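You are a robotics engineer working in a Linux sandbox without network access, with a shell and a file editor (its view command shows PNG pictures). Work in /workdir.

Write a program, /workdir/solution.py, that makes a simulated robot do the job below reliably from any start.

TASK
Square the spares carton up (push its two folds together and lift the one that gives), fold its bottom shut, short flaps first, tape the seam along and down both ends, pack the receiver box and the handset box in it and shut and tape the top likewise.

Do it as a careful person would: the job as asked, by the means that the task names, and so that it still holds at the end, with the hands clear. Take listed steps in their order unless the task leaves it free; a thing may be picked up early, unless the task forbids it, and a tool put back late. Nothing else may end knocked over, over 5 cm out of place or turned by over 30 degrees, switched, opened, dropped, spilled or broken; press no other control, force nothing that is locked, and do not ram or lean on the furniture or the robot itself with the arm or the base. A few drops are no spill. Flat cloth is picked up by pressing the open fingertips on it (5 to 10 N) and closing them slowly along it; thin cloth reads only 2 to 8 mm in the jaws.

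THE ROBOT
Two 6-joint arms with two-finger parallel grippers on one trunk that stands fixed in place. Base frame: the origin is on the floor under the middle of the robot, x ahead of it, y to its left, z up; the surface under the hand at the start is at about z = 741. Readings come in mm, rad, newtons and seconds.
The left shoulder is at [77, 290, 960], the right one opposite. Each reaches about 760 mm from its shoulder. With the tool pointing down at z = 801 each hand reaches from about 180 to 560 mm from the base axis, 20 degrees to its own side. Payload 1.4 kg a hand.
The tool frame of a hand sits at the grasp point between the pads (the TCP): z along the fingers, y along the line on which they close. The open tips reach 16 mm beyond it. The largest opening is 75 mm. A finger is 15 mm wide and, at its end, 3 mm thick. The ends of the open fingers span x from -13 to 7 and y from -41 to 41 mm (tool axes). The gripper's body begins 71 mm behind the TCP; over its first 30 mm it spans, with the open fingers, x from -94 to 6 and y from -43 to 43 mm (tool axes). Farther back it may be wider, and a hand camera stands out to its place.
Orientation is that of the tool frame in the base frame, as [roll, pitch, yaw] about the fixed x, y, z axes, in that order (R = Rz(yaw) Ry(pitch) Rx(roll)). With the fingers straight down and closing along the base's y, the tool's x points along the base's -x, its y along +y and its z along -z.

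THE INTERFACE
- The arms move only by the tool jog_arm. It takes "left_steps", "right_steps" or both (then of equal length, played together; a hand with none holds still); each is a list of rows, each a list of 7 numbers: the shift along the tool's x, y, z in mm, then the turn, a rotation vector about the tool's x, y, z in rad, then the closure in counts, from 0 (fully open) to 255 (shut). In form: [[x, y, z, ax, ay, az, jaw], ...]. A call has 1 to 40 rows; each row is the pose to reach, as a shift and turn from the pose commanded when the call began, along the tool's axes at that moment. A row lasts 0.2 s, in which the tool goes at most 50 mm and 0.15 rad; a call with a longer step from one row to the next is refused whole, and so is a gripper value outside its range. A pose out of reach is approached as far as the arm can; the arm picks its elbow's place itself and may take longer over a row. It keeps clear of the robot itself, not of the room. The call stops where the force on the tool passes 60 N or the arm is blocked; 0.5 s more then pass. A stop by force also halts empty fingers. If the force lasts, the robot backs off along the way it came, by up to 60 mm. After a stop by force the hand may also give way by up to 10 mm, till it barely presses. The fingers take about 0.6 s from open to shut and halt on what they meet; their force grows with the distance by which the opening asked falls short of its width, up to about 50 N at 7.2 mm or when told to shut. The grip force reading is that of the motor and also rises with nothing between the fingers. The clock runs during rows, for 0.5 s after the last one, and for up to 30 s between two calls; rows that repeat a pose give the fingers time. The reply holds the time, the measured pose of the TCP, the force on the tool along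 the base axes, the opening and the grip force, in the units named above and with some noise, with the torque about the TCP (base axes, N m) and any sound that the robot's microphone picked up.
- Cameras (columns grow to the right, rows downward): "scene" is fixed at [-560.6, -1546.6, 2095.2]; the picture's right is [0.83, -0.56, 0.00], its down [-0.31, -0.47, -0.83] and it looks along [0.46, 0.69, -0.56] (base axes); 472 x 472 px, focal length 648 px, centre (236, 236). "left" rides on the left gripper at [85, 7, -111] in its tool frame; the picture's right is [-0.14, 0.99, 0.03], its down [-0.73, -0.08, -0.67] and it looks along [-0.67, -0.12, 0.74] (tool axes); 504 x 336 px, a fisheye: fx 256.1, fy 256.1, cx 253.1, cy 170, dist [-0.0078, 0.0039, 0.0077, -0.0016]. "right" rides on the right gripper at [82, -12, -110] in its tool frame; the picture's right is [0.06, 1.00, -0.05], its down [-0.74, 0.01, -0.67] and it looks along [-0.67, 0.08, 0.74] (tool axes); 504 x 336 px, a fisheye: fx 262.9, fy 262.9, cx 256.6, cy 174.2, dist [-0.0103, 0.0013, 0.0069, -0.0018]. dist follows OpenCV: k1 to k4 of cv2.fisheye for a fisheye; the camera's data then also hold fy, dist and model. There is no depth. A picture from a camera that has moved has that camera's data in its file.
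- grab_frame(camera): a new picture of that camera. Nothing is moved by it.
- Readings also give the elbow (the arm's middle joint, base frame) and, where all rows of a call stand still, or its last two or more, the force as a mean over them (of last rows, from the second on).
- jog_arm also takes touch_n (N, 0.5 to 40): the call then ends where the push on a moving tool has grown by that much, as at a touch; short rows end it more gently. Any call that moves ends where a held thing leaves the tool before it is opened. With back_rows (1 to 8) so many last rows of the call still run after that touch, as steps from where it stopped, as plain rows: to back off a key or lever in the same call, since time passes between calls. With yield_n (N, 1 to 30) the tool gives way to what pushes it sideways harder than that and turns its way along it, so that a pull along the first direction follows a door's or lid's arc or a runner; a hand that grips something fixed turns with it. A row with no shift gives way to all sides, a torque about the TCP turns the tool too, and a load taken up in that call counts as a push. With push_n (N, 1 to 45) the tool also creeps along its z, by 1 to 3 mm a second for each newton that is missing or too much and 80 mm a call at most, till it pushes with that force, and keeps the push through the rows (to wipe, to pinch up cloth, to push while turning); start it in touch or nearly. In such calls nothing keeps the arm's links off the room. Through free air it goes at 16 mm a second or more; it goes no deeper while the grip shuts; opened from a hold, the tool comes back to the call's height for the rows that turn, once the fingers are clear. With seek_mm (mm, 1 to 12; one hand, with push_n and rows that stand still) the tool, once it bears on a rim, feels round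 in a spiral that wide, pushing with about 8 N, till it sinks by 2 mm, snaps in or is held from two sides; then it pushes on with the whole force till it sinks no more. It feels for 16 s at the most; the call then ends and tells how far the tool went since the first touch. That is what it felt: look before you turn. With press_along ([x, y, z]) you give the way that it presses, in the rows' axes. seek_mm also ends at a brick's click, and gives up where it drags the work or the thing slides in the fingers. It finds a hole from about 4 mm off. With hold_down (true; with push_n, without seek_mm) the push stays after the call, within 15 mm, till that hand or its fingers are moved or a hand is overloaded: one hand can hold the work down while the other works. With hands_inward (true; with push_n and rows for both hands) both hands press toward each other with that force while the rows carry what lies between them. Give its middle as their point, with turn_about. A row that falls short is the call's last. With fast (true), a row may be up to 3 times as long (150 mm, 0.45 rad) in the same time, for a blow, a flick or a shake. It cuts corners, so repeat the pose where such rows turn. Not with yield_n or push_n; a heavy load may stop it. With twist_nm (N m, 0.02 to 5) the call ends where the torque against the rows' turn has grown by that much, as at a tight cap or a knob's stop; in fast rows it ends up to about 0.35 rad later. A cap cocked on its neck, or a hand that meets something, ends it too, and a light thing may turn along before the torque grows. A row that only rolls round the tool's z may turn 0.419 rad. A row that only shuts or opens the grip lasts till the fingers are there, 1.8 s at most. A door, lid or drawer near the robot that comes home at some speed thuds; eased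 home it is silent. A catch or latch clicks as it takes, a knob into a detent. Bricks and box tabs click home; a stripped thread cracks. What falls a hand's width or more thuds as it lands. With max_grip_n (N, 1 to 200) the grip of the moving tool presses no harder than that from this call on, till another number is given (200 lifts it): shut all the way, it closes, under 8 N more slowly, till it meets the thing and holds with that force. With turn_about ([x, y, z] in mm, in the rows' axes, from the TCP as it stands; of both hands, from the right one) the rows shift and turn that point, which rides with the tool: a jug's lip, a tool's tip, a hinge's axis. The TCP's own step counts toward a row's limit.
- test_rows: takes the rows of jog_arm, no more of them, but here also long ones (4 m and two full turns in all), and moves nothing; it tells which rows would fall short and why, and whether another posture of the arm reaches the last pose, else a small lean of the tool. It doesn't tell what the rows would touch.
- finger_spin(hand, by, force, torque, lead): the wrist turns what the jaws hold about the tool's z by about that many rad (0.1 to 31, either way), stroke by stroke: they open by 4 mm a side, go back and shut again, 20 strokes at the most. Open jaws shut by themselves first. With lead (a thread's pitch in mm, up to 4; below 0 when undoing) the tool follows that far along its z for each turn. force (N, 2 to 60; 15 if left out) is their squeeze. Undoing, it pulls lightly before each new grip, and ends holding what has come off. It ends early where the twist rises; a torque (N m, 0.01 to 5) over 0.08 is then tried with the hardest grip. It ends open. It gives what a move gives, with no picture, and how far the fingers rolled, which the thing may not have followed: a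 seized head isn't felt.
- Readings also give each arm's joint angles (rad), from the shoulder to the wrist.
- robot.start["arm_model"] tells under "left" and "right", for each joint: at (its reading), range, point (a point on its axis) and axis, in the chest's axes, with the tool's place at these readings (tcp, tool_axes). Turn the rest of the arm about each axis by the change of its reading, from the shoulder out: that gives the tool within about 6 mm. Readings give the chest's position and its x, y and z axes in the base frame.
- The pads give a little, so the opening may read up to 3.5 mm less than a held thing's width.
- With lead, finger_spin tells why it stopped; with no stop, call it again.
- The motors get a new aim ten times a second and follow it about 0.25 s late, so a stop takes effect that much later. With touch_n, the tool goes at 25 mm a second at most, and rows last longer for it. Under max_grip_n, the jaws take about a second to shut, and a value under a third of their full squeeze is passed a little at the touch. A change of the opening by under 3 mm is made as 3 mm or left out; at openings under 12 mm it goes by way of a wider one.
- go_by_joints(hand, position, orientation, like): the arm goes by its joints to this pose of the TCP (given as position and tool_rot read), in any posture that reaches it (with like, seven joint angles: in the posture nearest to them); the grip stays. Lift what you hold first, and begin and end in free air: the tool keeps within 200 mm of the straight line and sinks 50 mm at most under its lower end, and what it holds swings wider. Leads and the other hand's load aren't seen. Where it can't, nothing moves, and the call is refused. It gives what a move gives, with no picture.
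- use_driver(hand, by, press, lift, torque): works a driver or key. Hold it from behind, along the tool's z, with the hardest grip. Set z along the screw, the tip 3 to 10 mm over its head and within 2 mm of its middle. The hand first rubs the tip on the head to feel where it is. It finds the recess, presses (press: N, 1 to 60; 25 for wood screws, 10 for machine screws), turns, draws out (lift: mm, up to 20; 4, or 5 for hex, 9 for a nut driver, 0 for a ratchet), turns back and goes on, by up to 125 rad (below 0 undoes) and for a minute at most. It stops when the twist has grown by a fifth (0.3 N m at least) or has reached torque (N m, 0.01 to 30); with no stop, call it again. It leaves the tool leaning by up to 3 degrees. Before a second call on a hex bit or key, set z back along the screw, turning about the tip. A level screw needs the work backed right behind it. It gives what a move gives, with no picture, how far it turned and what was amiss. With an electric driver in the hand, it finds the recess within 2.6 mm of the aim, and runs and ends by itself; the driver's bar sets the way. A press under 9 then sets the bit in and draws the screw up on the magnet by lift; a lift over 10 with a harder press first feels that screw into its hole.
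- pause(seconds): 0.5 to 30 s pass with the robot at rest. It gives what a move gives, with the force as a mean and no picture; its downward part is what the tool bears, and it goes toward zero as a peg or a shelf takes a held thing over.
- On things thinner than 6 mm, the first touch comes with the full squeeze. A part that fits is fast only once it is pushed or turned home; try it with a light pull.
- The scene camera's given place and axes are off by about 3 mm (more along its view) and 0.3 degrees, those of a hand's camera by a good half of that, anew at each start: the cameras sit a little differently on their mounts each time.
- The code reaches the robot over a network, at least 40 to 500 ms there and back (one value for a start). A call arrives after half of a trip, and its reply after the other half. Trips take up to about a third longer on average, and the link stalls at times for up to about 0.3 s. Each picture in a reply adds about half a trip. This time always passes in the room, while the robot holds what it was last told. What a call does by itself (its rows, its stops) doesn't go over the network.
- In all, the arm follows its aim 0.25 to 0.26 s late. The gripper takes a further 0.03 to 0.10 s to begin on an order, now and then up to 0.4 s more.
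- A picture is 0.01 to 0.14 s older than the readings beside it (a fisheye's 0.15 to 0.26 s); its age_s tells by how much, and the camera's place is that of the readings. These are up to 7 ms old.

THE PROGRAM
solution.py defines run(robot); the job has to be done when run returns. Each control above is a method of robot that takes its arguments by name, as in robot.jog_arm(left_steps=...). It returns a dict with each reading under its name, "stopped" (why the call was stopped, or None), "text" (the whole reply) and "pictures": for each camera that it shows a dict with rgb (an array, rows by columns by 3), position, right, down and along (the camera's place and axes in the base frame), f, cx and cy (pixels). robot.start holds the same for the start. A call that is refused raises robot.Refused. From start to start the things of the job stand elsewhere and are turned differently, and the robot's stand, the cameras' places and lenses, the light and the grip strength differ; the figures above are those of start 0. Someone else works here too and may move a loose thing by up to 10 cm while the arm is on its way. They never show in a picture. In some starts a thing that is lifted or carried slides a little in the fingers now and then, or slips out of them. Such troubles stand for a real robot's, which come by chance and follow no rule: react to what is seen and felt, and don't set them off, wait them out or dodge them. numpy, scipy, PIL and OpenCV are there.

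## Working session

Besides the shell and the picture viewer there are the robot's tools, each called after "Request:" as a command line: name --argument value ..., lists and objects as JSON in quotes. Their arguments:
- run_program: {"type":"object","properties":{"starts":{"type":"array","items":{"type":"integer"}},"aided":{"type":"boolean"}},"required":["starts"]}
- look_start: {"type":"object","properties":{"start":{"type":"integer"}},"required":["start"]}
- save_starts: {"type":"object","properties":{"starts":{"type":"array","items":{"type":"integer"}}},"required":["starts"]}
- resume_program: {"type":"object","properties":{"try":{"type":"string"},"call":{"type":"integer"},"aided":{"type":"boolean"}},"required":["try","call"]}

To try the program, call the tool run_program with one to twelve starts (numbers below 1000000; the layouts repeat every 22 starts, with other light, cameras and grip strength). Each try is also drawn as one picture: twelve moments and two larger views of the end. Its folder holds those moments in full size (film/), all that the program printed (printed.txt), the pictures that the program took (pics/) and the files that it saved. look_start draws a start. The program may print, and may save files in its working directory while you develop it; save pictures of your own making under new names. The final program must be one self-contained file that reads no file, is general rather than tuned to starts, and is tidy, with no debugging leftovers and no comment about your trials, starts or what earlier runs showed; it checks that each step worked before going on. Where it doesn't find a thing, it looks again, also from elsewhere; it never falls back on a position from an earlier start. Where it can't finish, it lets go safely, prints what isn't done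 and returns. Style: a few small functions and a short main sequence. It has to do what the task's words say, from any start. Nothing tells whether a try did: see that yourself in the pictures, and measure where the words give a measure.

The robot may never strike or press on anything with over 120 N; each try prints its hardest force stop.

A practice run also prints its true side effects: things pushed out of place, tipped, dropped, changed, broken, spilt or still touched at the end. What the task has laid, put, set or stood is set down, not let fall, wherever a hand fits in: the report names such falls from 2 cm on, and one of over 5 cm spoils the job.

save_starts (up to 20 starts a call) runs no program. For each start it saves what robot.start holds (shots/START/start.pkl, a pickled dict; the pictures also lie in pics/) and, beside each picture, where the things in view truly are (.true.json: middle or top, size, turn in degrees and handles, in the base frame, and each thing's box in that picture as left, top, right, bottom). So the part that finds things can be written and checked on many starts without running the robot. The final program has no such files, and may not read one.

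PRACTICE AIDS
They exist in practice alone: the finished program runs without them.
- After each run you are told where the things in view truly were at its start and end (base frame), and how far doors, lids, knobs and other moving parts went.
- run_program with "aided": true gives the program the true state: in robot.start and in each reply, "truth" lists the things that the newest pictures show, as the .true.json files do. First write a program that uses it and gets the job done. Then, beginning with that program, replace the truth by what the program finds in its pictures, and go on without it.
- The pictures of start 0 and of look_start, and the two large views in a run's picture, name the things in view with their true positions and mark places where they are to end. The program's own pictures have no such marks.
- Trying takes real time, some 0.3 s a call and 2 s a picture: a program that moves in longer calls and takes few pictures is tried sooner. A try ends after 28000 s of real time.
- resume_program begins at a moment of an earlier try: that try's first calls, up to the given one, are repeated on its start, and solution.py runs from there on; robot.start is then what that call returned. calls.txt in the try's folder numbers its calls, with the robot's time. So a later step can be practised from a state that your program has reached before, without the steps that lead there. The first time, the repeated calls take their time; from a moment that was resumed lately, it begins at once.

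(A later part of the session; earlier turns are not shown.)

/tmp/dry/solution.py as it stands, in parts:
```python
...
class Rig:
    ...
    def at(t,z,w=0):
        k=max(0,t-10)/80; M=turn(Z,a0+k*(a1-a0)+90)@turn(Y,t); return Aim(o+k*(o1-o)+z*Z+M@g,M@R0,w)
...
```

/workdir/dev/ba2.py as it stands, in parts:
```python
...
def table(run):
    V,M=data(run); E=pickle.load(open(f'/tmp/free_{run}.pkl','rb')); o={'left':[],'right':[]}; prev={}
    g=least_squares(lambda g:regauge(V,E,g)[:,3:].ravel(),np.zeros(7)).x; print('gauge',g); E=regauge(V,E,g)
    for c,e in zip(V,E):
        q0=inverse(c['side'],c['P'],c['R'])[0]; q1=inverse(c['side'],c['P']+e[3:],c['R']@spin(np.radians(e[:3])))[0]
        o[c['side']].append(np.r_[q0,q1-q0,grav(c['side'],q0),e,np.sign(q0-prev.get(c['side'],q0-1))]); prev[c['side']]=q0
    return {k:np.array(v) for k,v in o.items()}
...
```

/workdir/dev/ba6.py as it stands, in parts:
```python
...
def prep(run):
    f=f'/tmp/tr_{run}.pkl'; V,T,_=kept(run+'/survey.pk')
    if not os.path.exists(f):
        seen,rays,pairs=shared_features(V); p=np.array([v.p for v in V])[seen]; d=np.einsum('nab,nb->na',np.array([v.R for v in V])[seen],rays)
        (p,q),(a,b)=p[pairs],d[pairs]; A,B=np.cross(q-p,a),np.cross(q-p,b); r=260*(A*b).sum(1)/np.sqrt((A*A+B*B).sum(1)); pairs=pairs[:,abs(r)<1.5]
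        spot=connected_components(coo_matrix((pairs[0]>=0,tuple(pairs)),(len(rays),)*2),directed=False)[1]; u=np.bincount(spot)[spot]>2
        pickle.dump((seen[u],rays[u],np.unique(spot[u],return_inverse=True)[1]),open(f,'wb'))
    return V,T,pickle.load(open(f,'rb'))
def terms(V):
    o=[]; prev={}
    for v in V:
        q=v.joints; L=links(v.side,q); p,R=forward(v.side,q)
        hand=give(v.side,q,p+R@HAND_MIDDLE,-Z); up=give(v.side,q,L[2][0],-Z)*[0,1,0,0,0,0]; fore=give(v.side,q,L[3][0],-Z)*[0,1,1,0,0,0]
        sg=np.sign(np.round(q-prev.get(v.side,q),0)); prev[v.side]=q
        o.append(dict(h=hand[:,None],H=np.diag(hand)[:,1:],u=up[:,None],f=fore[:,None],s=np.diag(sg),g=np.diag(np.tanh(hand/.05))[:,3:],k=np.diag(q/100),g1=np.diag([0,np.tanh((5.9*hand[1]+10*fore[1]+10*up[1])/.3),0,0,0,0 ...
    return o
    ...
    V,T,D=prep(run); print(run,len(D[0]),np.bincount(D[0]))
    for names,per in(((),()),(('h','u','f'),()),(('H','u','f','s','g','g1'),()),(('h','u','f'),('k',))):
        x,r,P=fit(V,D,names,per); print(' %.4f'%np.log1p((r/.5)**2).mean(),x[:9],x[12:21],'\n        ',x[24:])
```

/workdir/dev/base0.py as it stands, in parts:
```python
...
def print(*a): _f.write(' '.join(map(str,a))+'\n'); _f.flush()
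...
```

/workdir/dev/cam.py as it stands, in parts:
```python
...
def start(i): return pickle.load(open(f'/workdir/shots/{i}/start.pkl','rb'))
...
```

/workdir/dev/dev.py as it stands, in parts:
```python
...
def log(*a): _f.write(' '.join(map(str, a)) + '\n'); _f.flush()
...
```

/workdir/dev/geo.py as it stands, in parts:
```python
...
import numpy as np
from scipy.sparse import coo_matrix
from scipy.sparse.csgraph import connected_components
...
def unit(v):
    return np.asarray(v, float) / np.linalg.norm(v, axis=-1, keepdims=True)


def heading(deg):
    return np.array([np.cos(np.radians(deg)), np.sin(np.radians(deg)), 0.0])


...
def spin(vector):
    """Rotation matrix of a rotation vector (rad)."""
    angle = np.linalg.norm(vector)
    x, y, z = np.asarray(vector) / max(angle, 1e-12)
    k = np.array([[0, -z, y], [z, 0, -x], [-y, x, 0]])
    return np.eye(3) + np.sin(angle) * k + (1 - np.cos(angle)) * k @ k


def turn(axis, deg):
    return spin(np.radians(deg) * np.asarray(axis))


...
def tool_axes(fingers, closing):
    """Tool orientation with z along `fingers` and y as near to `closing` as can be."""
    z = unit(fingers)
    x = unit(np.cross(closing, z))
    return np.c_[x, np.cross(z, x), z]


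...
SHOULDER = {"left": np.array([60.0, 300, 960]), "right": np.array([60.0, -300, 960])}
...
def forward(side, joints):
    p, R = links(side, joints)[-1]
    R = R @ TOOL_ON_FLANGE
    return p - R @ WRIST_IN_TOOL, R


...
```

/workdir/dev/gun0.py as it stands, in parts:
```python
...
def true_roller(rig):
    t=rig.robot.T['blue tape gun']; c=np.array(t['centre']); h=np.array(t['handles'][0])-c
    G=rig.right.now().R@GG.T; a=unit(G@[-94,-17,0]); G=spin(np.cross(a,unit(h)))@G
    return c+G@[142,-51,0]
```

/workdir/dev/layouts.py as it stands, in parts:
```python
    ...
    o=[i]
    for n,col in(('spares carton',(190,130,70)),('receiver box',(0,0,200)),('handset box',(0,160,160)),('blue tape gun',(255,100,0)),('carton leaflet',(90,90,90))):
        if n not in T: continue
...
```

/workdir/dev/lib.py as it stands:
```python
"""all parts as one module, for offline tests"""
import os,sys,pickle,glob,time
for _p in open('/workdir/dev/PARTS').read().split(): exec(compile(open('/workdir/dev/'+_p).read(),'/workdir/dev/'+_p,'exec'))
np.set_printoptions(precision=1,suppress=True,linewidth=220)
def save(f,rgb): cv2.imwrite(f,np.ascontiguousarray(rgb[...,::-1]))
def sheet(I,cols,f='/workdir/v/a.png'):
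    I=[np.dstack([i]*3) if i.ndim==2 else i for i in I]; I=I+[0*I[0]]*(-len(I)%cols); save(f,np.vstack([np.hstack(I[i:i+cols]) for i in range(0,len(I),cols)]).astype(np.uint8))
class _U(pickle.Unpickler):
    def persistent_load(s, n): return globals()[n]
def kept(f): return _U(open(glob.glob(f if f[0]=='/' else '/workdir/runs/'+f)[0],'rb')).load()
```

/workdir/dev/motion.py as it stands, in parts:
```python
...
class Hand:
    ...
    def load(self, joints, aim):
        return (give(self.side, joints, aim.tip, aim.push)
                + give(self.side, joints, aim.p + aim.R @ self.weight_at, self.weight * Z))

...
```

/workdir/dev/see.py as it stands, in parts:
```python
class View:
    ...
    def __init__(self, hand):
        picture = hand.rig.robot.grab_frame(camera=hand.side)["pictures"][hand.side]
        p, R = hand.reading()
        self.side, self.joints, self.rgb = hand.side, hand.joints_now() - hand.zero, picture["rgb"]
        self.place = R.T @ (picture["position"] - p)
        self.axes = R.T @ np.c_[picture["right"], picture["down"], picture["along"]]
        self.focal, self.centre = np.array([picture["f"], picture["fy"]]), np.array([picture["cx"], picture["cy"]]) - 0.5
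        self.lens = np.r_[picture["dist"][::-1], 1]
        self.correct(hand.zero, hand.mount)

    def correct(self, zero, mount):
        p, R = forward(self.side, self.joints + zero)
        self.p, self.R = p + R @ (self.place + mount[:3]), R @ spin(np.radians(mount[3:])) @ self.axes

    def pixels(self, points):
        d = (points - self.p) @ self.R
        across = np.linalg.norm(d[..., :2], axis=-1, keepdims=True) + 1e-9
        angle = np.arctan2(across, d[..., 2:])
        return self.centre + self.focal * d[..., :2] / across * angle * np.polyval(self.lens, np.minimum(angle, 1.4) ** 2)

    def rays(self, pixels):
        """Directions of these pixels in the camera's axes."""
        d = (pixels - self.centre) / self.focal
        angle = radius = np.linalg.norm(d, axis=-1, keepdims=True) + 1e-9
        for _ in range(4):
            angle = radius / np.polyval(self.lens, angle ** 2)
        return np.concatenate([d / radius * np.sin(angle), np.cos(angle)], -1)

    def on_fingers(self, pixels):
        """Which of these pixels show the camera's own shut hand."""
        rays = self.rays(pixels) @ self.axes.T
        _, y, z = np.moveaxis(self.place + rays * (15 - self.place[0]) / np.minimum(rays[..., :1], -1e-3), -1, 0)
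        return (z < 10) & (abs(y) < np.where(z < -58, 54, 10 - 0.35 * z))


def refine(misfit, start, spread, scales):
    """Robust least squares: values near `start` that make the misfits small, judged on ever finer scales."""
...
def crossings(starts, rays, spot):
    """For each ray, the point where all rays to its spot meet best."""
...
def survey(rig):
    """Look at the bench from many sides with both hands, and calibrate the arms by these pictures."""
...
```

```bash
cd /workdir/dev && python3 - <<'EOF'
s=open('ba6.py').read()
s=s.replace("    return V,T,pickle.load(open(f,'rb'))","""    seen,rays,spot=pickle.load(open(f,'rb'))
    p=np.array([v.p for v in V])[seen]; d=np.einsum('nab,nb->na',np.array([v.R for v in V])[seen],rays); u=np.arange(len(p))
    for _ in range(30):
        r=260*np.linalg.norm(d[u]-unit(crossings(p[u],d[u],spot[u])-p[u]),axis=1); worst=np.zeros(spot.max()+1); np.maximum.at(worst,spot[u],r)
        u=u[(r<2)|(r<worst[spot[u]])]; u=u[np.bincount(spot[u])[spot[u]]>2]
    return V,T,(seen[u],rays[u],spot[u])""")
s=s.replace("(('h','u','f'),()),","(('f',),()),(('h','u','f','s'),()),")
open('ba6.py','w').write(s)
EOF
python3 ba6.py 056_start2 056_start5 056_start13 056_start19
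```

```text
056_start2 7014 [207 182 293 268 364 292 325 277 148 303 280 147 300 198 307 337 178 276 239 204  77 160 179 104 289 240   8   8 183 210 218 213]
 0.4246 [ 0.9   1.16 -0.55  1.29  1.06  1.2   0.16  0.17  0.52] [ 1.42  0.76 -0.15 -2.23 -0.87 -0.77  3.79 -0.77 -4.45] 
         []
 0.4014 [ 0.88  0.56 -0.4   1.32  0.99  1.19 -0.05  0.03  0.08] [ 1.55  0.21 -0.04 -2.23 -0.84 -0.75  3.6  -0.84 -5.09] 
         [1.22]
 0.3763 [ 0.93  0.31 -0.43  1.31  0.96  1.18  0.19 -0.01  0.67] [ 1.58  0.03 -0.21 -2.17 -0.84 -0.73  3.99 -0.72 -4.33] 
         [ 0.21 -0.2   1.51  0.01 -0.02 -0.02  0.07 -0.04  0.04]
 0.3608 [ 0.91  0.69 -0.2   1.52  0.97  1.12  0.17 -0.46  1.42] [ 1.53  0.37  0.12 -2.02 -0.84 -0.68  4.07 -0.74 -3.63] 
         [-0.   -0.39  0.01  0.23  0.94  1.17 -0.13  0.02 -0.    0.01  0.   -0.02  0.02 -0.01  0.09 -0.    0.05]
 0.3628 [ 0.83  0.87 -0.36  1.29  0.95  1.13  0.09 -0.32  1.41] [ 1.39  0.23  0.36 -2.24 -0.83 -0.73  3.62 -0.87 -3.75] 
         [ 0.05  3.25  0.06 -0.01 -0.61  0.18  0.15 -0.3   0.01  0.1  -0.49  0.09  0.01 -0.25 -0.06]
056_start5 4644 [174  93 206 123 309  47 241 201 106 309 176 123 158  54 115 136 104 251 149  45  50 181 145  58 250 107   5 161  71 189  88 219]
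 0.4344 [-0.74  1.35 -0.81  2.94  0.9   2.55  0.54 -1.3   0.93] [-0.88  0.91  0.63  3.26  0.41 -1.1   1.66 -1.05 -1.57] 
         []
 0.4291 [-0.72  0.96 -0.66  2.95  0.85  2.54  0.59 -1.35  0.71] [-0.76  0.62  0.7   3.25  0.39 -1.08  1.22 -1.08 -2.07] 
         [0.72]
 0.3772 [-0.7   0.66 -0.81  3.07  0.78  2.55 -0.02 -1.66  2.04] [-0.8   0.29  0.57  3.39  0.38 -1.08  0.33 -0.83 -1.27] 
         [ 0.41  0.81  0.7  -0.   -0.1  -0.03  0.13 -0.04  0.07]
 0.3554 [-0.63  0.61 -1.07  3.49  0.76  2.47  0.25 -1.8   2.82] [-0.83  0.4   0.08  3.94  0.37 -1.02  0.23 -0.95 -0.59] 
         [ 2.6   2.57 -0.07  0.44  0.62  0.84 -1.7   0.02 -0.08 -0.03  0.09 -0.03  0.08 -0.14  0.06 -0.01  0.02]
 0.3554 [-0.7   1.48 -0.4   2.53  0.78  2.45  0.39 -2.36  2.14] [-0.69  0.84  1.16  3.32  0.35 -0.94 -0.22 -0.45  1.48] 
         [ 0.24 -1.16 -1.25  0.    1.38  0.54  0.56 -0.23  0.05 -0.26  0.83 -0.37 -0.23 -0.7   0.28]
056_start13 4264 [ 29 187 158  59 214  67 220 258  17 239 216 117 203  96  55 252  90 262  65  37  11 198 161 100 156 146   4 110   6 195  82 254]
 0.4188 [ 0.91  2.06 -1.88  0.79 -2.16 -4.91 -1.25  1.86  2.  ] [-1.3   1.11 -0.37  0.02  2.33  3.77  0.47 -1.07 -1.52] 
         []
 0.4161 [ 0.93  1.82 -1.81  0.82 -2.2  -4.88 -1.14  1.93  1.97] [-1.23  0.89 -0.28 -0.02  2.32  3.79  0.35 -1.   -1.8 ] 
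         [0.46]
 0.3833 [ 0.91  1.05 -1.59  0.93 -2.24 -4.81 -1.29  2.77  3.21] [-1.15  0.3  -0.12  0.03  2.33  3.79 -0.22 -1.   -1.11] 
         [ 0.29  0.39  1.05  0.04 -0.01 -0.05 -0.01 -0.06  0.04]
 0.3581 [ 0.96  1.11 -1.2   1.1  -2.21 -4.87 -1.08  2.52  3.04] [-1.03  0.5   0.18  0.17  2.25  3.83 -0.52 -1.02 -0.47] 
         [ 1.77  0.37 -0.34  0.79  1.02  0.39 -1.25  0.04  0.03  0.03  0.01 -0.04 -0.02  0.18 -0.01 -0.06  0.04]
 0.3551 [ 0.8   0.93  0.03  0.31 -2.13 -4.95 -1.43  1.95  1.03] [-0.75 -0.19  1.73  0.03  2.36  3.8  -1.55 -0.15 -0.76] 
         [-0.12  0.76  0.03  0.29  0.03 -0.46  0.01  0.07 -0.05 -0.01 -0.42 -1.4  -0.95 -0.45 -0.01]
056_start19 5690 [188 148 192 229 228 218 243 222 231 167 226 157 164 141 246 242 237 218 180 190 128 143  93  79 232 180  43  29 211 205 151 129]
 0.3634 [ 1.41  1.19 -0.05  0.99 -1.32 -2.29 -0.66 -0.6  -1.91] [ 0.68  1.22 -0.29 -0.64 -0.43  1.05 -0.35 -2.47 -2.37] 
         []
 0.3289 [ 1.33  0.57 -0.02  1.11 -1.38 -2.26 -1.07 -0.44 -2.47] [ 0.77  0.53 -0.13 -0.62 -0.37  1.04 -0.84 -2.54 -2.95] 
         [1.32]
 0.3122 [ 1.33  0.23  0.1   1.14 -1.38 -2.25 -1.45 -0.42 -1.51] [ 0.79  0.25 -0.06 -0.59 -0.36  1.05 -0.82 -2.48 -1.95] 
         [ 0.22  0.12  1.33  0.02  0.02 -0.01  0.03 -0.05  0.02]
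 0.2972 [ 1.31  0.59  0.21  1.25 -1.37 -2.27 -1.39 -0.52 -0.99] [ 0.77  0.52  0.12 -0.48 -0.37  1.07 -1.   -2.4  -1.22] 
         [ 0.04  0.43 -0.09  0.26  0.29  1.25 -0.2   0.03  0.04  0.02 -0.01 -0.02 -0.02  0.04  0.08 -0.01  0.09]
 0.3076 [ 1.34  0.24  0.81  1.03 -1.39 -2.25 -1.81 -0.73 -1.81] [ 0.85  0.26  0.57 -0.63 -0.34  1.07 -1.06 -2.23 -1.7 ] 
         [-0.06  1.19  0.89  0.06 -0.34 -0.37 -0.28 -0.2  -0.01  0.02 -0.32 -0.31 -0.29 -0.28 -0.04]
```

```bash
cd /workdir/dev && cat > ba7.py <<'EOF'
from ba6 import *
for run in sys.argv[1:]:
    V,T,(seen,rays,spot)=prep(run); tm=terms(V); b=[(.25*t['h']+1.25*t['f'])[:,0] for t in tm]; side=np.array([v.side=='right' for v in V]).astype(int)
    for name,sig in(('base',[]),('focal',[1,1]),('shoulder',[3,3,3,.3,.3,.3]),('free',[.1]*6*len(V))):
        def mis(x,pts=False):
            e=x[24:]; ry=rays
            for k,v in enumerate(V):
                z,m=x[:24].reshape(2,2,6)[side[k]]; v.correct(z+b[k]+(e[6*k:6*k+6] if name=='free' else 0),m)
                if name=='shoulder' and side[k]: M=spin(np.radians(e[3:])); v.p=SHOULDER['right']+e[:3]+M@(v.p-SHOULDER['right']); v.R=M@v.R
            if name=='focal':
                t=np.arccos(rays[:,2:])*(1+e[side[seen],None]/100); ry=np.c_[unit(rays[:,:2])*np.sin(t),np.cos(t)]
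            p=np.array([v.p for v in V])[seen]; d=np.einsum('nab,nb->na',np.array([v.R for v in V])[seen],ry); P=crossings(p,d,spot)
            return P if pts else 260*np.cross(d,unit(P-p)).ravel()
        x=refine(mis,np.r_[np.zeros(24) if name=='base' else x0,np.zeros(len(sig))],np.r_[np.tile(np.repeat([3,3,2,.2],3),2),sig],[30,10,5,2,1,.5,.5,.5,.5][0 if name=='base' else 5:])
        if name=='base': x0=x
        P=mis(x,True); t=T['spares carton back wall']; near=np.linalg.norm(P-t['centre'],axis=1)<90
        print(run,name,'%.3f'%np.log1p((mis(x)/.5)**2).mean(),x[24:30],'dz %.1f'%(np.median(P[near,2])-t['centre'][2]-2),x[24:].reshape(-1,6).std(0) if name=='free' else '')
EOF
python3 ba7.py 056_start2 056_start5 056_start13 056_start19
```

```text
056_start2 base 0.412 [] dz -5.9 
056_start2 focal 0.406 [-0.26 -0.38] dz -5.8 
056_start2 shoulder 0.401 [ 0.52  2.49  4.82 -0.09  0.35 -0.  ] dz -4.1 
056_start2 free 0.323 [-0.   -0.    0.01  0.04 -0.03  0.03] dz -4.6 [0.04 0.04 0.04 0.05 0.06 0.03]
056_start5 base 0.427 [] dz -7.2 
056_start5 focal 0.420 [-0.25  0.07] dz -7.3 
056_start5 shoulder 0.396 [ 0.47  1.64  0.64 -0.19  0.52 -0.  ] dz -8.8 
056_start5 free 0.258 [ 0.03 -0.02  0.    0.02 -0.06 -0.02] dz -6.7 [0.07 0.05 0.05 0.07 0.11 0.08]
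056_start13 base 0.406 [] dz -5.6 
056_start13 focal 0.401 [-0.26 -0.38] dz -5.2 
056_start13 shoulder 0.319 [ -0.38 -10.64   2.22  -0.37   0.73   0.  ] dz -9.7 
056_start13 free 0.259 [ 0.07 -0.04 -0.11 -0.11 -0.01 -0.09] dz -5.0 [0.06 0.05 0.07 0.07 0.1  0.08]
056_start19 base 0.335 [] dz -6.6 
056_start19 focal 0.331 [-0.19 -0.28] dz -6.6 
056_start19 shoulder 0.325 [-0.38 -3.99  0.84 -0.06  0.18  0.  ] dz -8.2 
056_start19 free 0.266 [ 0.07  0.02 -0.02 -0.01  0.02 -0.02] dz -5.4 [0.04 0.03 0.03 0.04 0.05 0.04]
```

```bash
cd /workdir/dev && cat > t2.py <<'EOF'
from lib import *
def sample(v,P):
    px=v.pixels(P).astype(np.float32); im=np.dstack([v.rgb,255*~v.on_fingers(np.dstack(np.meshgrid(np.arange(504),np.arange(336))))]).astype(np.float32)
    o=cv2.remap(im,px,None,cv2.INTER_LINEAR); o[o[...,3]<254]=np.nan; d=unit(P-v.p); o[d[...,2]>-.4]=np.nan; return o[...,:3]
I=[];J=[]
for run in sys.argv[1:]:
    V,T,_=kept(run+'/survey.pk'); z=T['spares carton back wall']['centre'][2]-10
    y,x=np.meshgrid(np.arange(700,-950,-4.),np.arange(950,130,-4.)); P=np.dstack([x,y,0*x+z])
    S=np.array([sample(v,P) for v in V]); I.append(np.nan_to_num(np.nanmedian(S,0)))
    S=np.array([sample(v,P+20*Z) for v in V]); g=(S[...,1]>1.12*np.maximum(S[...,0],S[...,2])).sum(0); n=np.isfinite(S[...,0]).sum(0)
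    J.append(np.dstack([255*g/np.maximum(n,1)]*2+[np.minimum(n*20,255)]))
sheet(I+J,4)
EOF
python3 -W ignore t2.py 056_start2 056_start5 056_start13 056_start19
```

```text
(no output)
```

View /workdir/v/a.png

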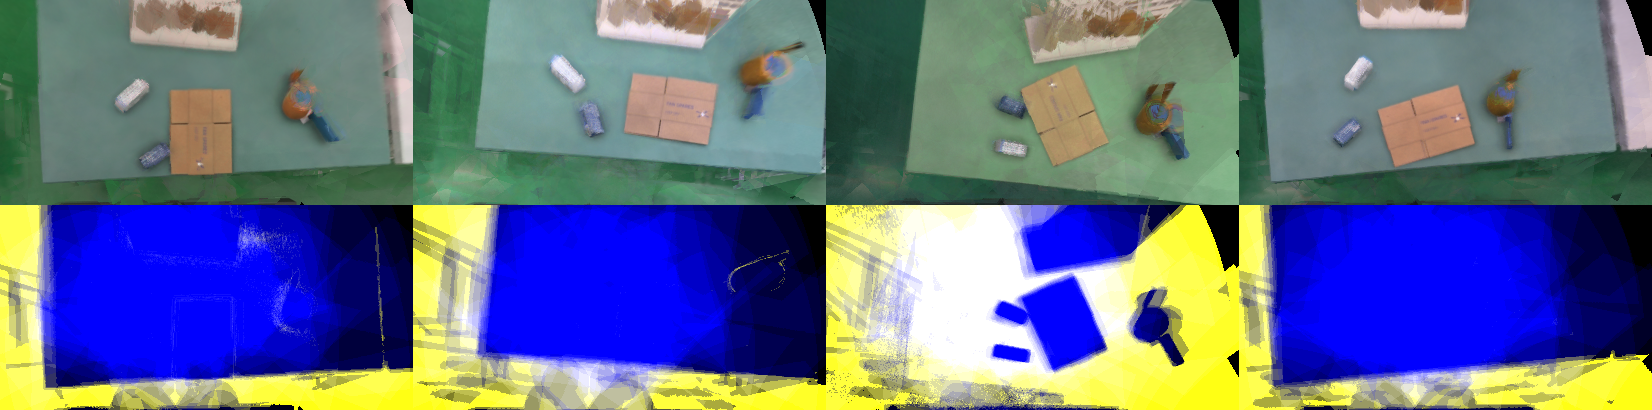

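```bash
cd /workdir/dev && cat > t3.py <<'EOF'
from lib import *
import cam
np.set_printoptions(precision=2)
exec(open('t2.py').read().split('I=[]')[0])
def ab(c): l=np.log(c+4.); return np.stack([l[...,0]-l[...,1],l[...,2]-l[...,1],l[...,1]],-1)
for run in sys.argv[1:]:
    V,T,_=kept(run+'/survey.pk'); z=T['spares carton back wall']['centre'][2]-10
    def patch(c,yaw,a0,a1,b0,b1,dz):
        a,b=np.meshgrid(np.linspace(a0,a1,20),np.linspace(b0,b1,20)); return np.array(c)+np.dstack([a,b,0*a+dz])@turn(Z,yaw).T
    g=T['blue tape gun']; r=T['receiver box']; h=T['handset box']
    P=dict(table=patch([500,-100,z],0,-100,150,-600,400,0),card=patch(T['spares carton back wall']['centre'],0,-60,60,-60,60,0),rec=patch(r['centre'],r['yaw'],-45,45,-18,18,18),han=patch(h['centre'],h['yaw'],-45,45,-18,18,15),handle=patch(g['centre'],g['yaw'],-140,-60,-22,-12,10),roll=patch(g['centre'],g['yaw'],26,46,50,57,20),hub=patch(g['centre'],g['yaw'],16,56,-10,28,25),floor=patch([200,650,z],0,0,300,0,50,0))
    for side in('left','right'):
        S={k:ab(np.array([sample(v,p) for v in V if v.side==side])) for k,p in P.items()}; t=np.nanmedian(S['table'].reshape(-1,3),0)
        print(run[4:],side[0],t,*[f"{k}{np.nanmedian(s.reshape(-1,3),0)-t}" for k,s in S.items() if k!='table'])
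        if run==sys.argv[1]: print(np.nanmedian(S['card'].reshape(16,-1,3),1).T)
for i in range(22):
    s=cam.start(i)['pictures']; o=[]
    for side in('left','right'):
        c=ab(s[side]['rgb'][20:150,100:400].reshape(-1,3)); m=(c[:,0]<-.12)&(c[:,2]>4.5); k=(c[:,0]>.1)&(c[:,1]<-.2)&(c[:,2]>4.5); o+=[np.median(c[m],0),np.median(c[k],0) if k.sum()>500 else '']
    print(i,*o)
EOF
python3 -W ignore t3.py 056_start2 056_start5 056_start13 056_start19
```

```text
start2 l [-0.18 -0.05  4.83] card[ 0.54 -0.32 -0.03] rec[0.17 0.21 0.04] han[0.27 0.05 0.45] handle[-0.1   0.32 -0.03] roll[ 0.65 -0.23  0.05] hub[ 0.03  0.32 -0.02] floor[-0.61 -0.46 -0.29]
[[ 0.37   nan  0.36   nan   nan  0.36  0.36  0.36  0.36  0.36   nan  0.37  0.36   nan   nan  0.36]
 [-0.37   nan -0.37   nan   nan -0.37 -0.37 -0.37 -0.36 -0.36   nan -0.37 -0.37   nan   nan -0.37]
 [ 4.75   nan  4.88   nan   nan  4.83  4.82  4.77  4.74  4.78   nan  4.78  4.92   nan   nan  4.72]]
start2 r [-0.26 -0.09  4.87] card[ 0.48 -0.23 -0.02] rec[0.15 0.19 0.05] han[0.23 0.07 0.42] handle[-0.14  0.32 -0.07] roll[ 0.65 -0.24  0.03] hub[-0.14  0.32 -0.08] floor[-0.45 -0.41 -0.29]
[[ 0.22   nan  0.23   nan  0.22  0.22  0.23  0.23  0.22  0.22   nan  0.24  0.22   nan  0.23  0.22]
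 [-0.33   nan -0.32   nan -0.32 -0.33 -0.33 -0.32 -0.32 -0.33   nan -0.33 -0.32   nan -0.33 -0.33]
 [ 4.84   nan  4.83   nan  4.87  4.84  4.81  4.85  4.87  4.85   nan  4.8   4.91   nan  4.77  4.91]]
start5 l [-0.22 -0.07  5.09] card[ 0.46 -0.16 -0.01] rec[0.19 0.21 0.05] han[0.22 0.09 0.33] handle[-0.07  0.5  -0.47] roll[ 0.53 -0.54 -0.34] hub[ 0.13  0.4  -0.28] floor[-0.46 -0.32 -0.33]
start5 r [-0.24  0.02  5.05] card[ 0.46 -0.08  0.02] rec[0.16 0.23 0.07] han[0.23 0.08 0.37] handle[-0.17  0.49 -0.46] roll[ 0.05 -0.03 -0.12] hub[-0.13  0.48 -0.3 ] floor[-0.38 -0.31 -0.23]
start13 l [-0.17 -0.2   4.93] card[ 0.39 -0.09 -0.01] rec[ 0.12  0.38 -0.15] han[0.23 0.22 0.28] handle[-0.09  0.54 -0.74] roll[ 0.55 -0.4  -0.43] hub[-0.06  0.55 -0.42] floor[-0.52  0.02 -0.78]
start13 r [-0.29 -0.28  5.1 ] card[ 0.43 -0.08 -0.02] rec[ 0.14  0.4  -0.13] han[0.24 0.26 0.24] handle[-0.08  0.45 -0.28] roll[ 0.55 -0.09 -0.35] hub[-0.17  0.62 -0.46] floor[-0.43  0.04 -0.87]
start19 l [-0.16  0.03  4.92] card[ 0.46 -0.17  0.02] rec[0.07 0.17 0.03] han[0.16 0.03 0.45] handle[ 0.03  0.39 -0.19] roll[ 0.43 -0.14 -0.18] hub[-0.02  0.45 -0.28] floor[-0.61 -0.36 -0.45]
start19 r [-0.16 -0.03  4.91] card[ 0.48 -0.2   0.03] rec[0.07 0.18 0.02] han[0.17 0.05 0.4 ] handle[ 0.    0.47 -0.2 ] roll[ 0.56 -0.63 -0.07] hub[-0.08  0.53 -0.29] floor[-0.42 -0.22 -0.47]
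0 [-0.25 -0.11  5.04] [ 0.32 -0.23  4.88] [-0.31 -0.22  5.18] [ 0.24 -0.39  4.83]
1 [-0.31 -0.27  4.8 ]  [-0.32 -0.18  5.16] [ 0.17 -0.46  4.93]
2 [-0.2  -0.05  4.82]  [-0.27 -0.09  4.88] 
3 [-0.54 -0.27  4.68]  [-0.43 -0.24  4.63] [ 0.33 -0.41  5.15]
4 [-0.28 -0.2   5.11] [ 0.2  -0.25  5.04] [-0.28 -0.24  5.11] [ 0.24 -0.35  4.96]
5 [-0.31 -0.23  4.95]  [-0.28  0.03  4.96] 
6 [-0.49 -0.29  4.8 ]  [-0.21 -0.22  4.78] [ 0.32 -0.38  4.93]
7 [-0.28 -0.31  4.74]  [-0.21 -0.24  4.82] [ 0.36 -0.27  4.86]
8 [-0.38 -0.21  4.82]  [-0.27 -0.05  5.04] [ 0.27 -0.28  4.83]
9 [-0.3  -0.14  4.88] [ 0.18 -0.34  4.81] [-0.32 -0.23  4.76] [ 0.13 -0.42  4.71]
10 [-0.24 -0.21  4.79]  [-0.41 -0.22  4.75] [ 0.25 -0.32  4.71]
11 [-0.29 -0.18  4.9 ]  [-0.33 -0.17  5.19] [ 0.22 -0.26  5.04]
12 [-0.45 -0.25  4.77]  [-0.44 -0.24  4.6 ] [ 0.29 -0.35  4.55]
13 [-0.18 -0.19  4.91]  [-0.29 -0.27  5.06] [ 0.14 -0.34  4.99]
14 [-0.18 -0.19  5.09] [ 0.32 -0.34  4.98] [-0.27 -0.15  5.04] 
15 [-0.29 -0.19  5.24]  [-0.14 -0.2   5.31] [ 0.31 -0.36  5.14]
16 [-0.32 -0.17  5.02]  [-0.18 -0.18  5.13] [ 0.21 -0.39  4.87]
17 [-0.42 -0.05  4.72]  [-0.4  -0.07  4.72] [ 0.27 -0.24  4.75]
18 [-0.28 -0.14  5.24]  [-0.21 -0.24  5.11] [ 0.31 -0.27  4.76]
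19 [-0.17  0.04  4.82]  [-0.17 -0.02  4.8 ] 
20 [-0.24 -0.05  5.21]  [-0.22  0.1   5.05] [ 0.18 -0.23  4.87]
21 [-0.32 -0.3   5.  ] [ 0.28 -0.28  4.77] [-0.34 -0.22  5.02] [ 0.18 -0.21  4.87]
```

```bash
cd /workdir/dev && cat > t3.py <<'EOF'
from lib import *
exec(open('t2.py').read().split('I=[]')[0])
def ab(c): l=np.log(c+4.); return np.stack([l[...,0]-l[...,1],l[...,2]-l[...,1],l[...,1]],-1)
I=[]
for run,k in (('056_start19',30),('056_start19',1),('056_start5',31),('056_start13',30)):
    V,T,_=kept(run+'/survey.pk'); z=T['spares carton back wall']['centre'][2]-10
    y,x=np.meshgrid(np.arange(300,-600,-20.),np.arange(650,400,-20.)); P=np.dstack([x,y,0*x+z]); v=V[k]
    t=np.nanmedian(ab(np.array([sample(w,P) for w in V if w.side==v.side])).reshape(-1,3),0)
    c=ab(cv2.GaussianBlur(v.rgb.astype(np.float32),(0,0),.8))-t
    I+=[x[::-1,::-1] for x in (v.rgb,np.clip(128+c[...,0]*400,0,255),np.clip(128+c[...,1]*400,0,255))]
sheet(I,3)
EOF
python3 -W ignore t3.py
```

```text
(no output)
```

View /workdir/v/a.png

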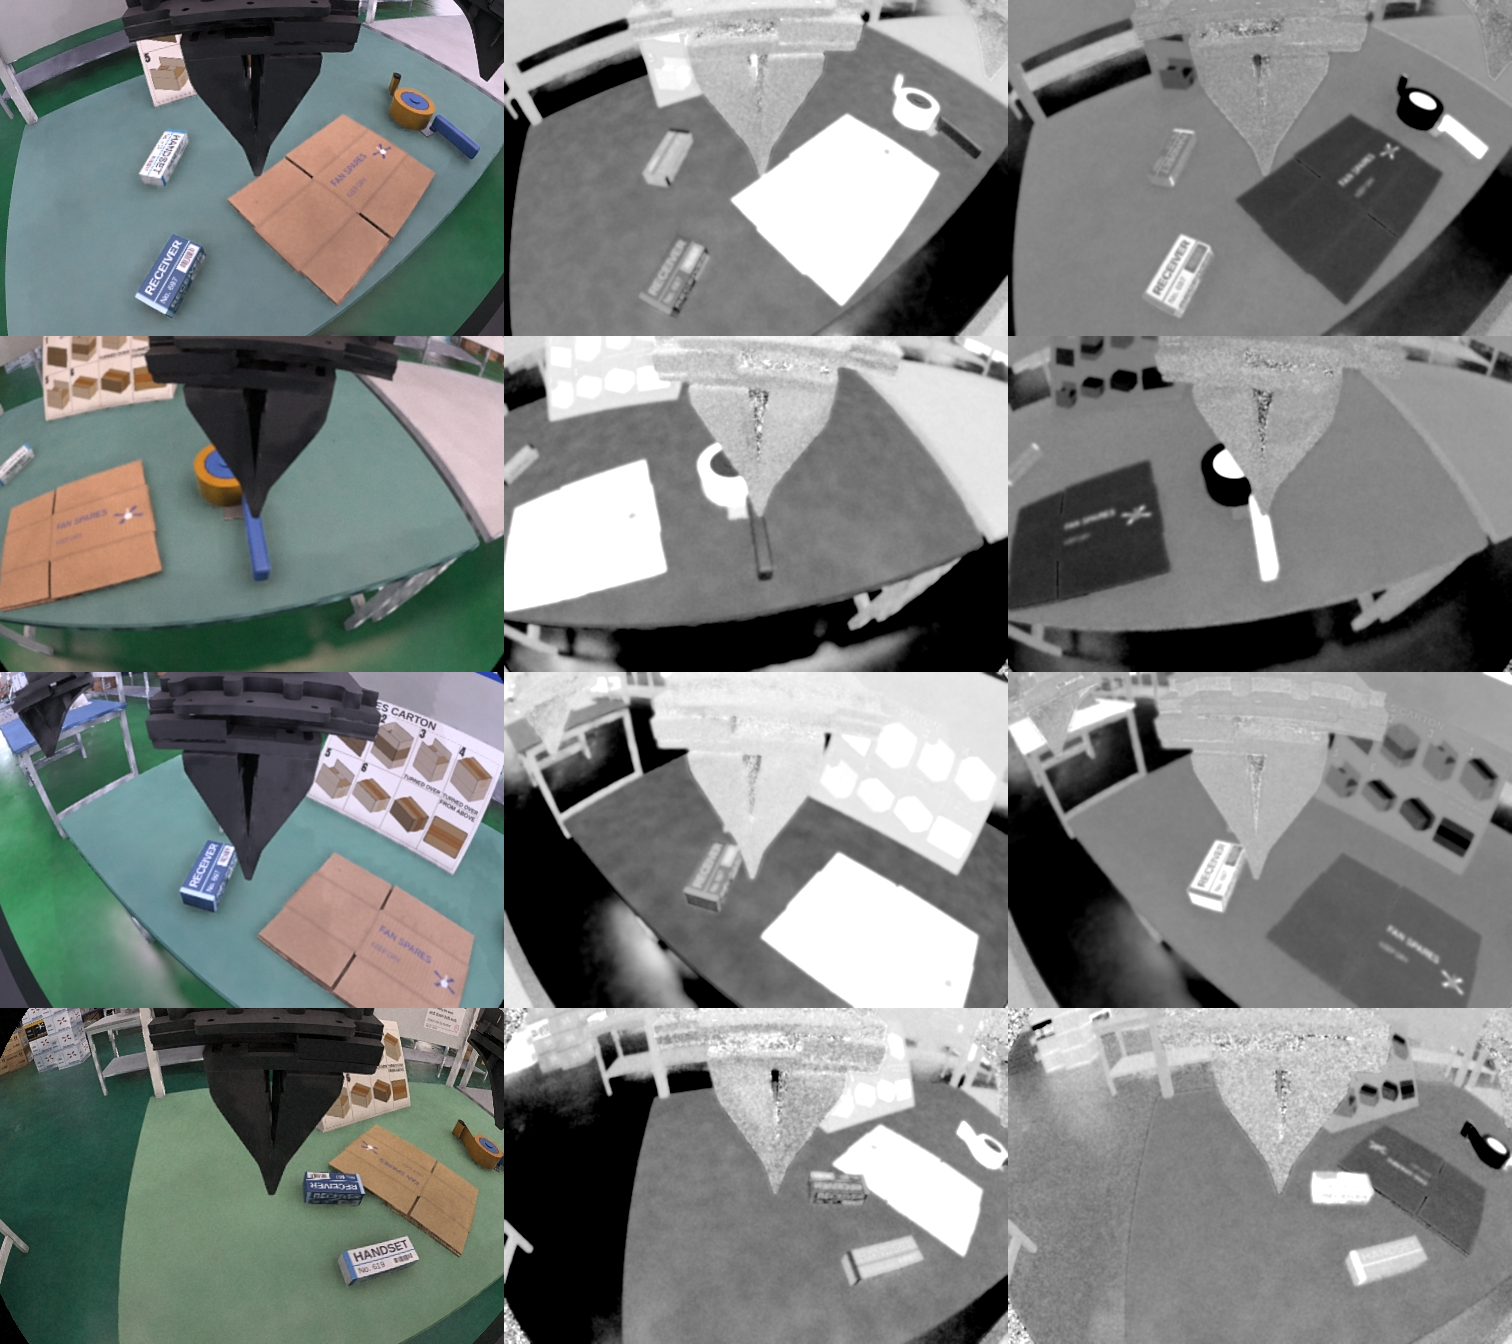

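```bash
cd /workdir && python3 - <<'EOF'
s=open('dev/see.py').read()
s=s.replace('''    def on_fingers(self''','''    def sample(self, image, points):
        """The values of an image of this view at a grid of points; 0 outside of it."""
        return cv2.remap(image.astype(np.float32), self.pixels(points).astype(np.float32), None, cv2.INTER_LINEAR)

    def on_fingers(self''')
open('dev/see.py','w').write(s)
EOF
cat > dev/find.py <<'EOF'


CELL = 5
BENCH = np.dstack(np.meshgrid(np.arange(150.0, 900, CELL), np.arange(-950.0, 700, CELL), [0.0], indexing="ij"))


def tints(view):
    """How red, how blue and how bright each pixel is, on a log scale."""
    red, green, blue = np.log(cv2.GaussianBlur(view.rgb.astype(np.float32), (0, 0), 0.7) + 4).transpose(2, 0, 1)
    return np.dstack([red - green, blue - green, np.maximum(green, np.maximum(red, blue))])


def mosaic(views, image, height):
    """For each cell of the bench at this height: the median of what the views' images show there."""
    points, shown = BENCH + height * Z, []
    for view in views:
        free = ~view.on_fingers(np.dstack(np.indices(view.rgb.shape[:2])[::-1]))
        hidden = (view.sample(free, points) < 0.99) | (unit(points - view.p)[..., 2] > -0.4)
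        values = np.atleast_3d(view.sample(image(view), points))
        shown.append(np.ma.array(values, mask=np.broadcast_to(hidden[..., None], values.shape)))
    return np.ma.median(np.ma.stack(shown), axis=0).filled(np.nan).squeeze()


class Colours:
    """Tells things by their tint against the table's. Each test gives an image from -1 (no) to 1 (yes)."""

    def __init__(self, views, height):
        self.table, self.warmth = {}, {}
        for side in ("left", "right"):
            cells = mosaic([view for view in views if view.side == side], tints, height)
            cells = cells[(abs(BENCH[..., 0] - 500) < 140) & (abs(BENCH[..., 1] + 150) < 480) & np.isfinite(cells[..., 0])]
            warmth = cells[:, 0] - cells[:, 1]
            low, high = np.percentile(warmth, [30, 80])
            self.table[side] = np.median(cells[warmth < low + 0.15], 0)
            self.warmth[side] = np.median(warmth[warmth > low + 0.3]) - self.table[side] @ [1, -1, 0]

    def of(self, view):
        """Red and blue against the table's, warmth against the card's, and whether it is not the dark robot."""
        red, blue, bright = (tints(view) - self.table[view.side]).transpose(2, 0, 1)
        warm = (red - blue) / self.warmth[view.side]
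        return red, blue, warm, (bright > -0.6) | (red < 0.05) | (warm > 0.7) | (warm < -0.4)

    def card(self, view):
        _, _, warm, lit = self.of(view)
        return lit * np.clip(4 * (warm - 0.5), -1, 1)

    def blue(self, view):
        red, blue, _, lit = self.of(view)
        return lit * np.clip(8 * (np.minimum(blue, blue - red) - 0.22), -1, 1)

    def box(self, view):
        red, blue, warm, lit = self.of(view)
        return lit * np.clip(np.minimum(20 * (np.maximum(red, blue) - 0.1), 4 * (0.6 - warm)), -1, 1)

    def gun(self, view):
        return np.maximum(self.card(view), self.blue(view))

    def bare(self, view):
        red, blue, _, lit = self.of(view)
        return lit * np.clip(20 * (0.12 - np.maximum(abs(red), abs(blue))), -1, 1)


def block(xs, ys, zs):
    return np.array(list(itertools.product(xs, ys, zs)), float)


def disc(x, y, radius, zs):
    return np.array([[x, y, z] + radius * heading(a) for a in range(0, 360, 20) for z in zs])


def placed(solids, x, y, z, yaw):
    return [solid @ turn(Z, -yaw) + [x, y, z] for solid in solids]


def fit(views, colour, shape, guess, spread):
    """The values, within `spread` of `guess`, for which the convex solids of `shape` best cover this colour.

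    Also gives how clearly (up to 1) the colour ends at their outline.
    """
    middle, half = np.vstack(shape(*guess)).mean(0), 320
    grid = np.dstack([*np.indices((2 * half, 2 * half))[::-1] - half, np.full((2 * half, 2 * half), half)])
    axes = [tool_axes(middle - view.p, view.R[:, 1]) for view in views]
    images = [view.sample(colour(view), view.p + grid @ R.T) for view, R in zip(views, axes)]

    def covers(x):
        solids = shape(*x)
        for view, R, image in zip(views, axes, images):
            ahead = [(solid - view.p) @ R for solid in solids]
            corners = [np.int32(16 * half * (1 + d[:, :2] / np.maximum(d[:, 2:], 20))) for d in ahead]
            left, top, wide, high = np.array(cv2.boundingRect(np.vstack(corners))) // 16
            left, top = np.clip([left - 5, top - 5], 0, 2 * half - 1)
            part = image[top:top + high + 12, left:left + wide + 12]
            mask = np.zeros(part.shape, np.uint8)
            for points in corners:
                cv2.fillConvexPoly(mask, cv2.convexHull(points - np.int32([16 * left, 16 * top])), 1, shift=4)
            yield part, mask

    best = differential_evolution(lambda x: -sum((part * mask).sum() for part, mask in covers(x)),
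                                  np.c_[np.subtract(guess, spread), np.add(guess, spread)], x0=guess,
                                  popsize=10, maxiter=80, tol=0, atol=2, polish=False, seed=0).x
    inside, outside = [], []
    for part, mask in covers(best):
        inside += list(part[mask > cv2.erode(mask, np.ones((9, 9)))])
        outside += list(part[mask < cv2.dilate(mask, np.ones((9, 9)))])
    return best, (np.sum(inside) - np.sum(outside)) / (np.abs(inside + outside).sum() + 200)


GUN = [block((-153, -28), (-28, -6), (12, 46)), disc(36, 8.5, 54, (5, 53)), disc(142, -51, 11.5, (5, 53))]
FLAT_CARTON = [block((-100, 240), (-120.5, 120.5), (0, 10))]
EOF
sed -i 's/^from scipy.sparse import coo/from scipy.optimize import differential_evolution\n&/' dev/geo.py; echo "geo.py motion.py see.py find.py" > dev/PARTS
cd dev; cat > t2.py <<'EOF'
from lib import *
I=[]
def best(V,p,n): return sorted(V,key=lambda v:np.linalg.norm(v.p-p)+1e3*(v.on_fingers(v.pixels(p))|(abs(v.pixels(p)-[252,168])>[210,130]).any()))[:n]
for run in sys.argv[1:]:
    V,T,_=kept(run+'/survey.pk'); t0=time.time(); C=Colours(V,741); print(run,C.warmth,time.time()-t0)
    b=T['spares carton back wall']; z=b['centre'][2]-10; i=T['spares carton inside']; c=T.get('spares carton',dict(centre=[492,-110]))
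    g=np.r_[c['centre'][:2],z,i['yaw']]; t0=time.time()
    for side in('left','right'):
        x,q=fit(best([v for v in V if v.side==side],b['centre'],5),C.card,lambda *x:placed(FLAT_CARTON,*x),g+5,[30,30,15,20]); print('  carton',side,x-g,q,time.time()-t0)
    for n in('receiver box','handset box'):
        t=T[n]; g=np.r_[t['centre'][:2],t['yaw'],t['size']]
        x,q=fit(best(V,t['centre'],6),C.box,lambda x,y,a,l,w,h:placed([block((-l/2,l/2),(-w/2,w/2),(0,h))],x,y,z,a),np.r_[g[:3]+9,125,52,34],[40,40,90,25,10,10]); print('  ',n,x-g,q,time.time()-t0)
    t=T['blue tape gun']; g=np.r_[t['centre'][:2],t['yaw']]
    x,q=fit(best(V,t['centre'],4),C.gun,lambda x,y,a:placed(GUN,x,y,z,a),g+9,[60,60,180]); print('   gun',x-g,q,time.time()-t0)
    I+=[np.nan_to_num(128+127*np.dstack([mosaic(V,f,741+h) for f,h in fs])[::-1,::-1]) for fs in([(C.card,8),(C.bare,0),(C.box,25)],[(C.card,40),(C.box,100),(C.blue,40)])]
sheet(I,4)
EOF
python3 -W ignore t2.py 056_start2 056_start5 056_start13 056_start19
```

```text
056_start2 {'left': np.float64(0.8768698126077652), 'right': np.float64(0.7360949367284775)} 1.1475696563720703
  carton left [ 2.   9.5 -6.8  3. ] 0.8564268 1.2103526592254639
  carton right [ 2.1  8.3 -9.7  1. ] 0.7708051 2.8563945293426514
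   receiver box [-0.8  5.   0.6  1.2 -0.3 -5.7] 0.9275342 3.949310541152954
   handset box [-4.1 13.7  0.5  2.4  2.8 -6. ] 0.7912025 5.218194484710693
   gun [6.8 9.8 1. ] 0.67089725 6.020144939422607
056_start5 {'left': np.float64(0.6425488144159317), 'right': np.float64(0.5896434709429741)} 0.9347655773162842
  carton left [-15.3  -9.6  -9.7   0.6] 0.9172771 0.7070202827453613
  carton right [-16.7  -5.8  -9.9  -0. ] 0.79940456 1.9916515350341797
   receiver box [-14.   -3.2  -0.6   1.7   3.9 -10.2] 0.7835185 3.2312498092651367
   handset box [-14.5  -0.8  -0.9   1.9   5.8  -7.9] 0.7683993 4.4150071144104
   gun [-23.2  -0.5  -0.8] 0.7360927 4.864008903503418
056_start13 {'left': np.float64(0.5049106180667877), 'right': np.float64(0.5385905504226685)} 0.9679651260375977
  carton left [  4.2 -11.6  -9.1  -0.7] 0.8268053 1.0305559635162354
  carton right [-0.8  3.2 -6.8 -1. ] 0.86536634 2.481513500213623
   receiver box [ 1.6 -1.6 -0.4  0.8  1.7 -4.8] 0.88957644 3.790524959564209
   handset box [ 2.9  0.6 -0.  -3.9 -1.9  1.2] 0.90893847 5.09136962890625
   gun [-9.7  6.8 -1.2] 0.6545472 5.878574848175049
056_start19 {'left': np.float64(0.6534528471529484), 'right': np.float64(0.713867885991931)} 0.9573650360107422
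  carton left [-4.   0.1 -9.8  0.6] 0.8514576 1.2650372982025146
  carton right [-3.   4.3 -9.3  0.6] 0.8338617 2.4116714000701904
   receiver box [-7.5  3.9  1.3  0.7 -1.1 -8.5] 0.8337903 3.691450357437134
   handset box [-11.1   8.4   0.5  -0.9  -2.5  -4. ] 0.67841566 4.903501749038696
   gun [-1.1  2.7  1.2] 0.43694222 5.999030828475952
```

View /workdir/v/a.png

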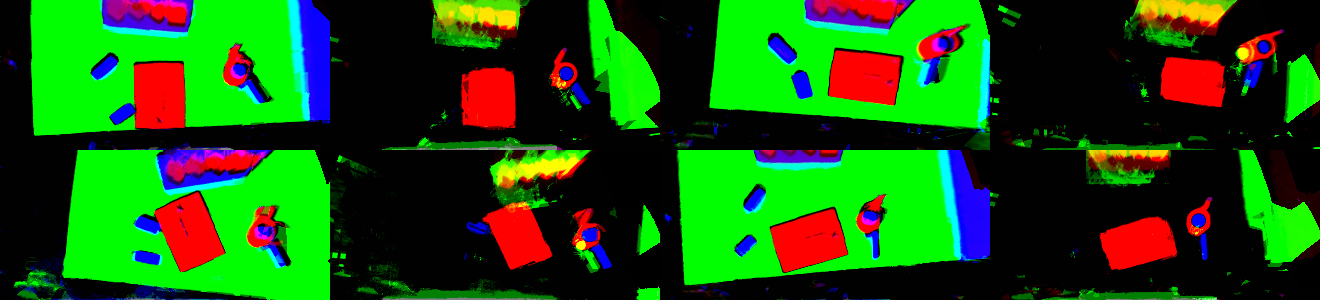

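```bash
cd /workdir/dev && cat > t3.py <<'EOF'
from lib import *
import cam
np.set_printoptions(precision=2)
for run in sorted(glob.glob('../runs/056*')):
    R=[r for n,name,r,p in pickle.load(open(run+'/rec.pkl','rb')) if 'left_position' in r]
    for side in('left','right'):
        E=[forward(side,np.degrees(r[side+'_joint angles'])[[0,1,3,4,5,6]]-[0,0,90,0,90,0])[0]-r[side+'_position'] for r in R]
        print(run,side,np.mean(E,0),np.std(E,0),R[0]['chest position'],R[0]['chest axes'][0])
    print(np.degrees(R[3]['left_joint angles']))
EOF
python3 t3.py; cat camerr.py | head -30
```

```text
../runs/056_start13 left [-48.96 -12.73  -3.88] [ 96.29 274.98  23.9 ] [-0.1, -0.1, 960.0] [1.0, 0.0, 0.0]
../runs/056_start13 right [-48.78 -60.23  -3.85] [ 95.82 134.42  23.67] [-0.1, -0.1, 960.0] [1.0, 0.0, 0.0]
[ 15.18  30.88   0.    37.7   76.09  54.77 -10.08]
../runs/056_start19 left [-48.44  11.67  -3.87] [ 95.87 274.01  23.86] [-0.0, 0.1, 960.0] [1.0, 0.0, 0.0]
../runs/056_start19 right [-48.73 -61.36  -3.89] [ 95.97 133.74  23.89] [-0.0, 0.1, 960.0] [1.0, 0.0, 0.0]
[ 15.41  30.42   0.    38.79  75.57  55.   -10.2 ]
../runs/056_start2 left [-48.94 -32.44  -3.88] [ 95.89 288.88  23.81] [-0.0, 0.1, 960.1] [1.0, 0.0, 0.0]
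../runs/056_start2 right [-48.9  -61.82  -3.81] [ 96.16 134.11  23.82] [-0.0, 0.1, 960.1] [1.0, 0.0, 0.0]
[ 15.13  29.11   0.    41.31  74.48  55.   -10.03]
../runs/056_start5 left [-48.69 -30.    -3.86] [ 95.41 285.69  23.68] [0.1, 0.0, 959.9] [1.0, 0.0, 0.0]
../runs/056_start5 right [-48.85 -61.42  -3.81] [ 95.86 134.03  23.75] [0.1, 0.0, 959.9] [1.0, 0.0, 0.0]
[ 15.18  29.68   0.    39.99  75.    54.89 -10.2 ]
from cam import *
from scipy.spatial.transform import Rotation as Rot
from scipy.optimize import least_squares
import itertools
np.set_printoptions(precision=1,suppress=True,linewidth=200)
S=np.array(list(itertools.product((-.5,.5),repeat=3)))
def corners(t,T):
    Rz=lambda a:Rot.from_euler('z',a,degrees=True).as_matrix()
    if t['name'] in('receiver box','handset box','blue tape gun'): return np.array(t['centre'])+(S*t['size'])@Rz(t['yaw']).T
    if 'flap' in t['name']:
        a=np.degrees(np.arctan2(t['axis'][1],t['axis'][0])); L=128 if ('left' in t['name'] or 'right' in t['name']) else 194
        return np.array(t['centre'])+(S*[L,70,3.5])@Rz(a).T
def fit(c,things):
    obs=[(corners(t,things),t['box']) for t in things if 'box' in t and t['name'] in('receiver box','handset box','spares carton left bottom flap','spares carton back bottom flap')]
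    def res(x):
        R=Rot.from_rotvec(np.radians(x[:3])).as_matrix(); d=dict(c); d['position']=c['position']+x[3:]
        for k in('right','down','along'): d[k]=R@c[k]
        o=[]
        for P,b in obs:
            uv=project(d,P); o+=list(np.r_[uv.min(0),uv.max(0)]-b)
        return np.r_[o,x[3:]/10]
    r=least_squares(res,np.zeros(6),loss='cauchy',f_scale=1.5)
    return r.x,np.median(abs(r.fun)),len(obs)
if __name__=='__main__':
  for i in list(range(22)):
    s=start(i); o=[]
    for h in('left','right'):
        th=json.load(open(f'../shots/{i}/pics/000_{h}.true.json'))['things']
        x,e,n=fit(s['pictures'][h],th); o+=[h,x,'%.1f'%e,n]
    print(i,*o)
```

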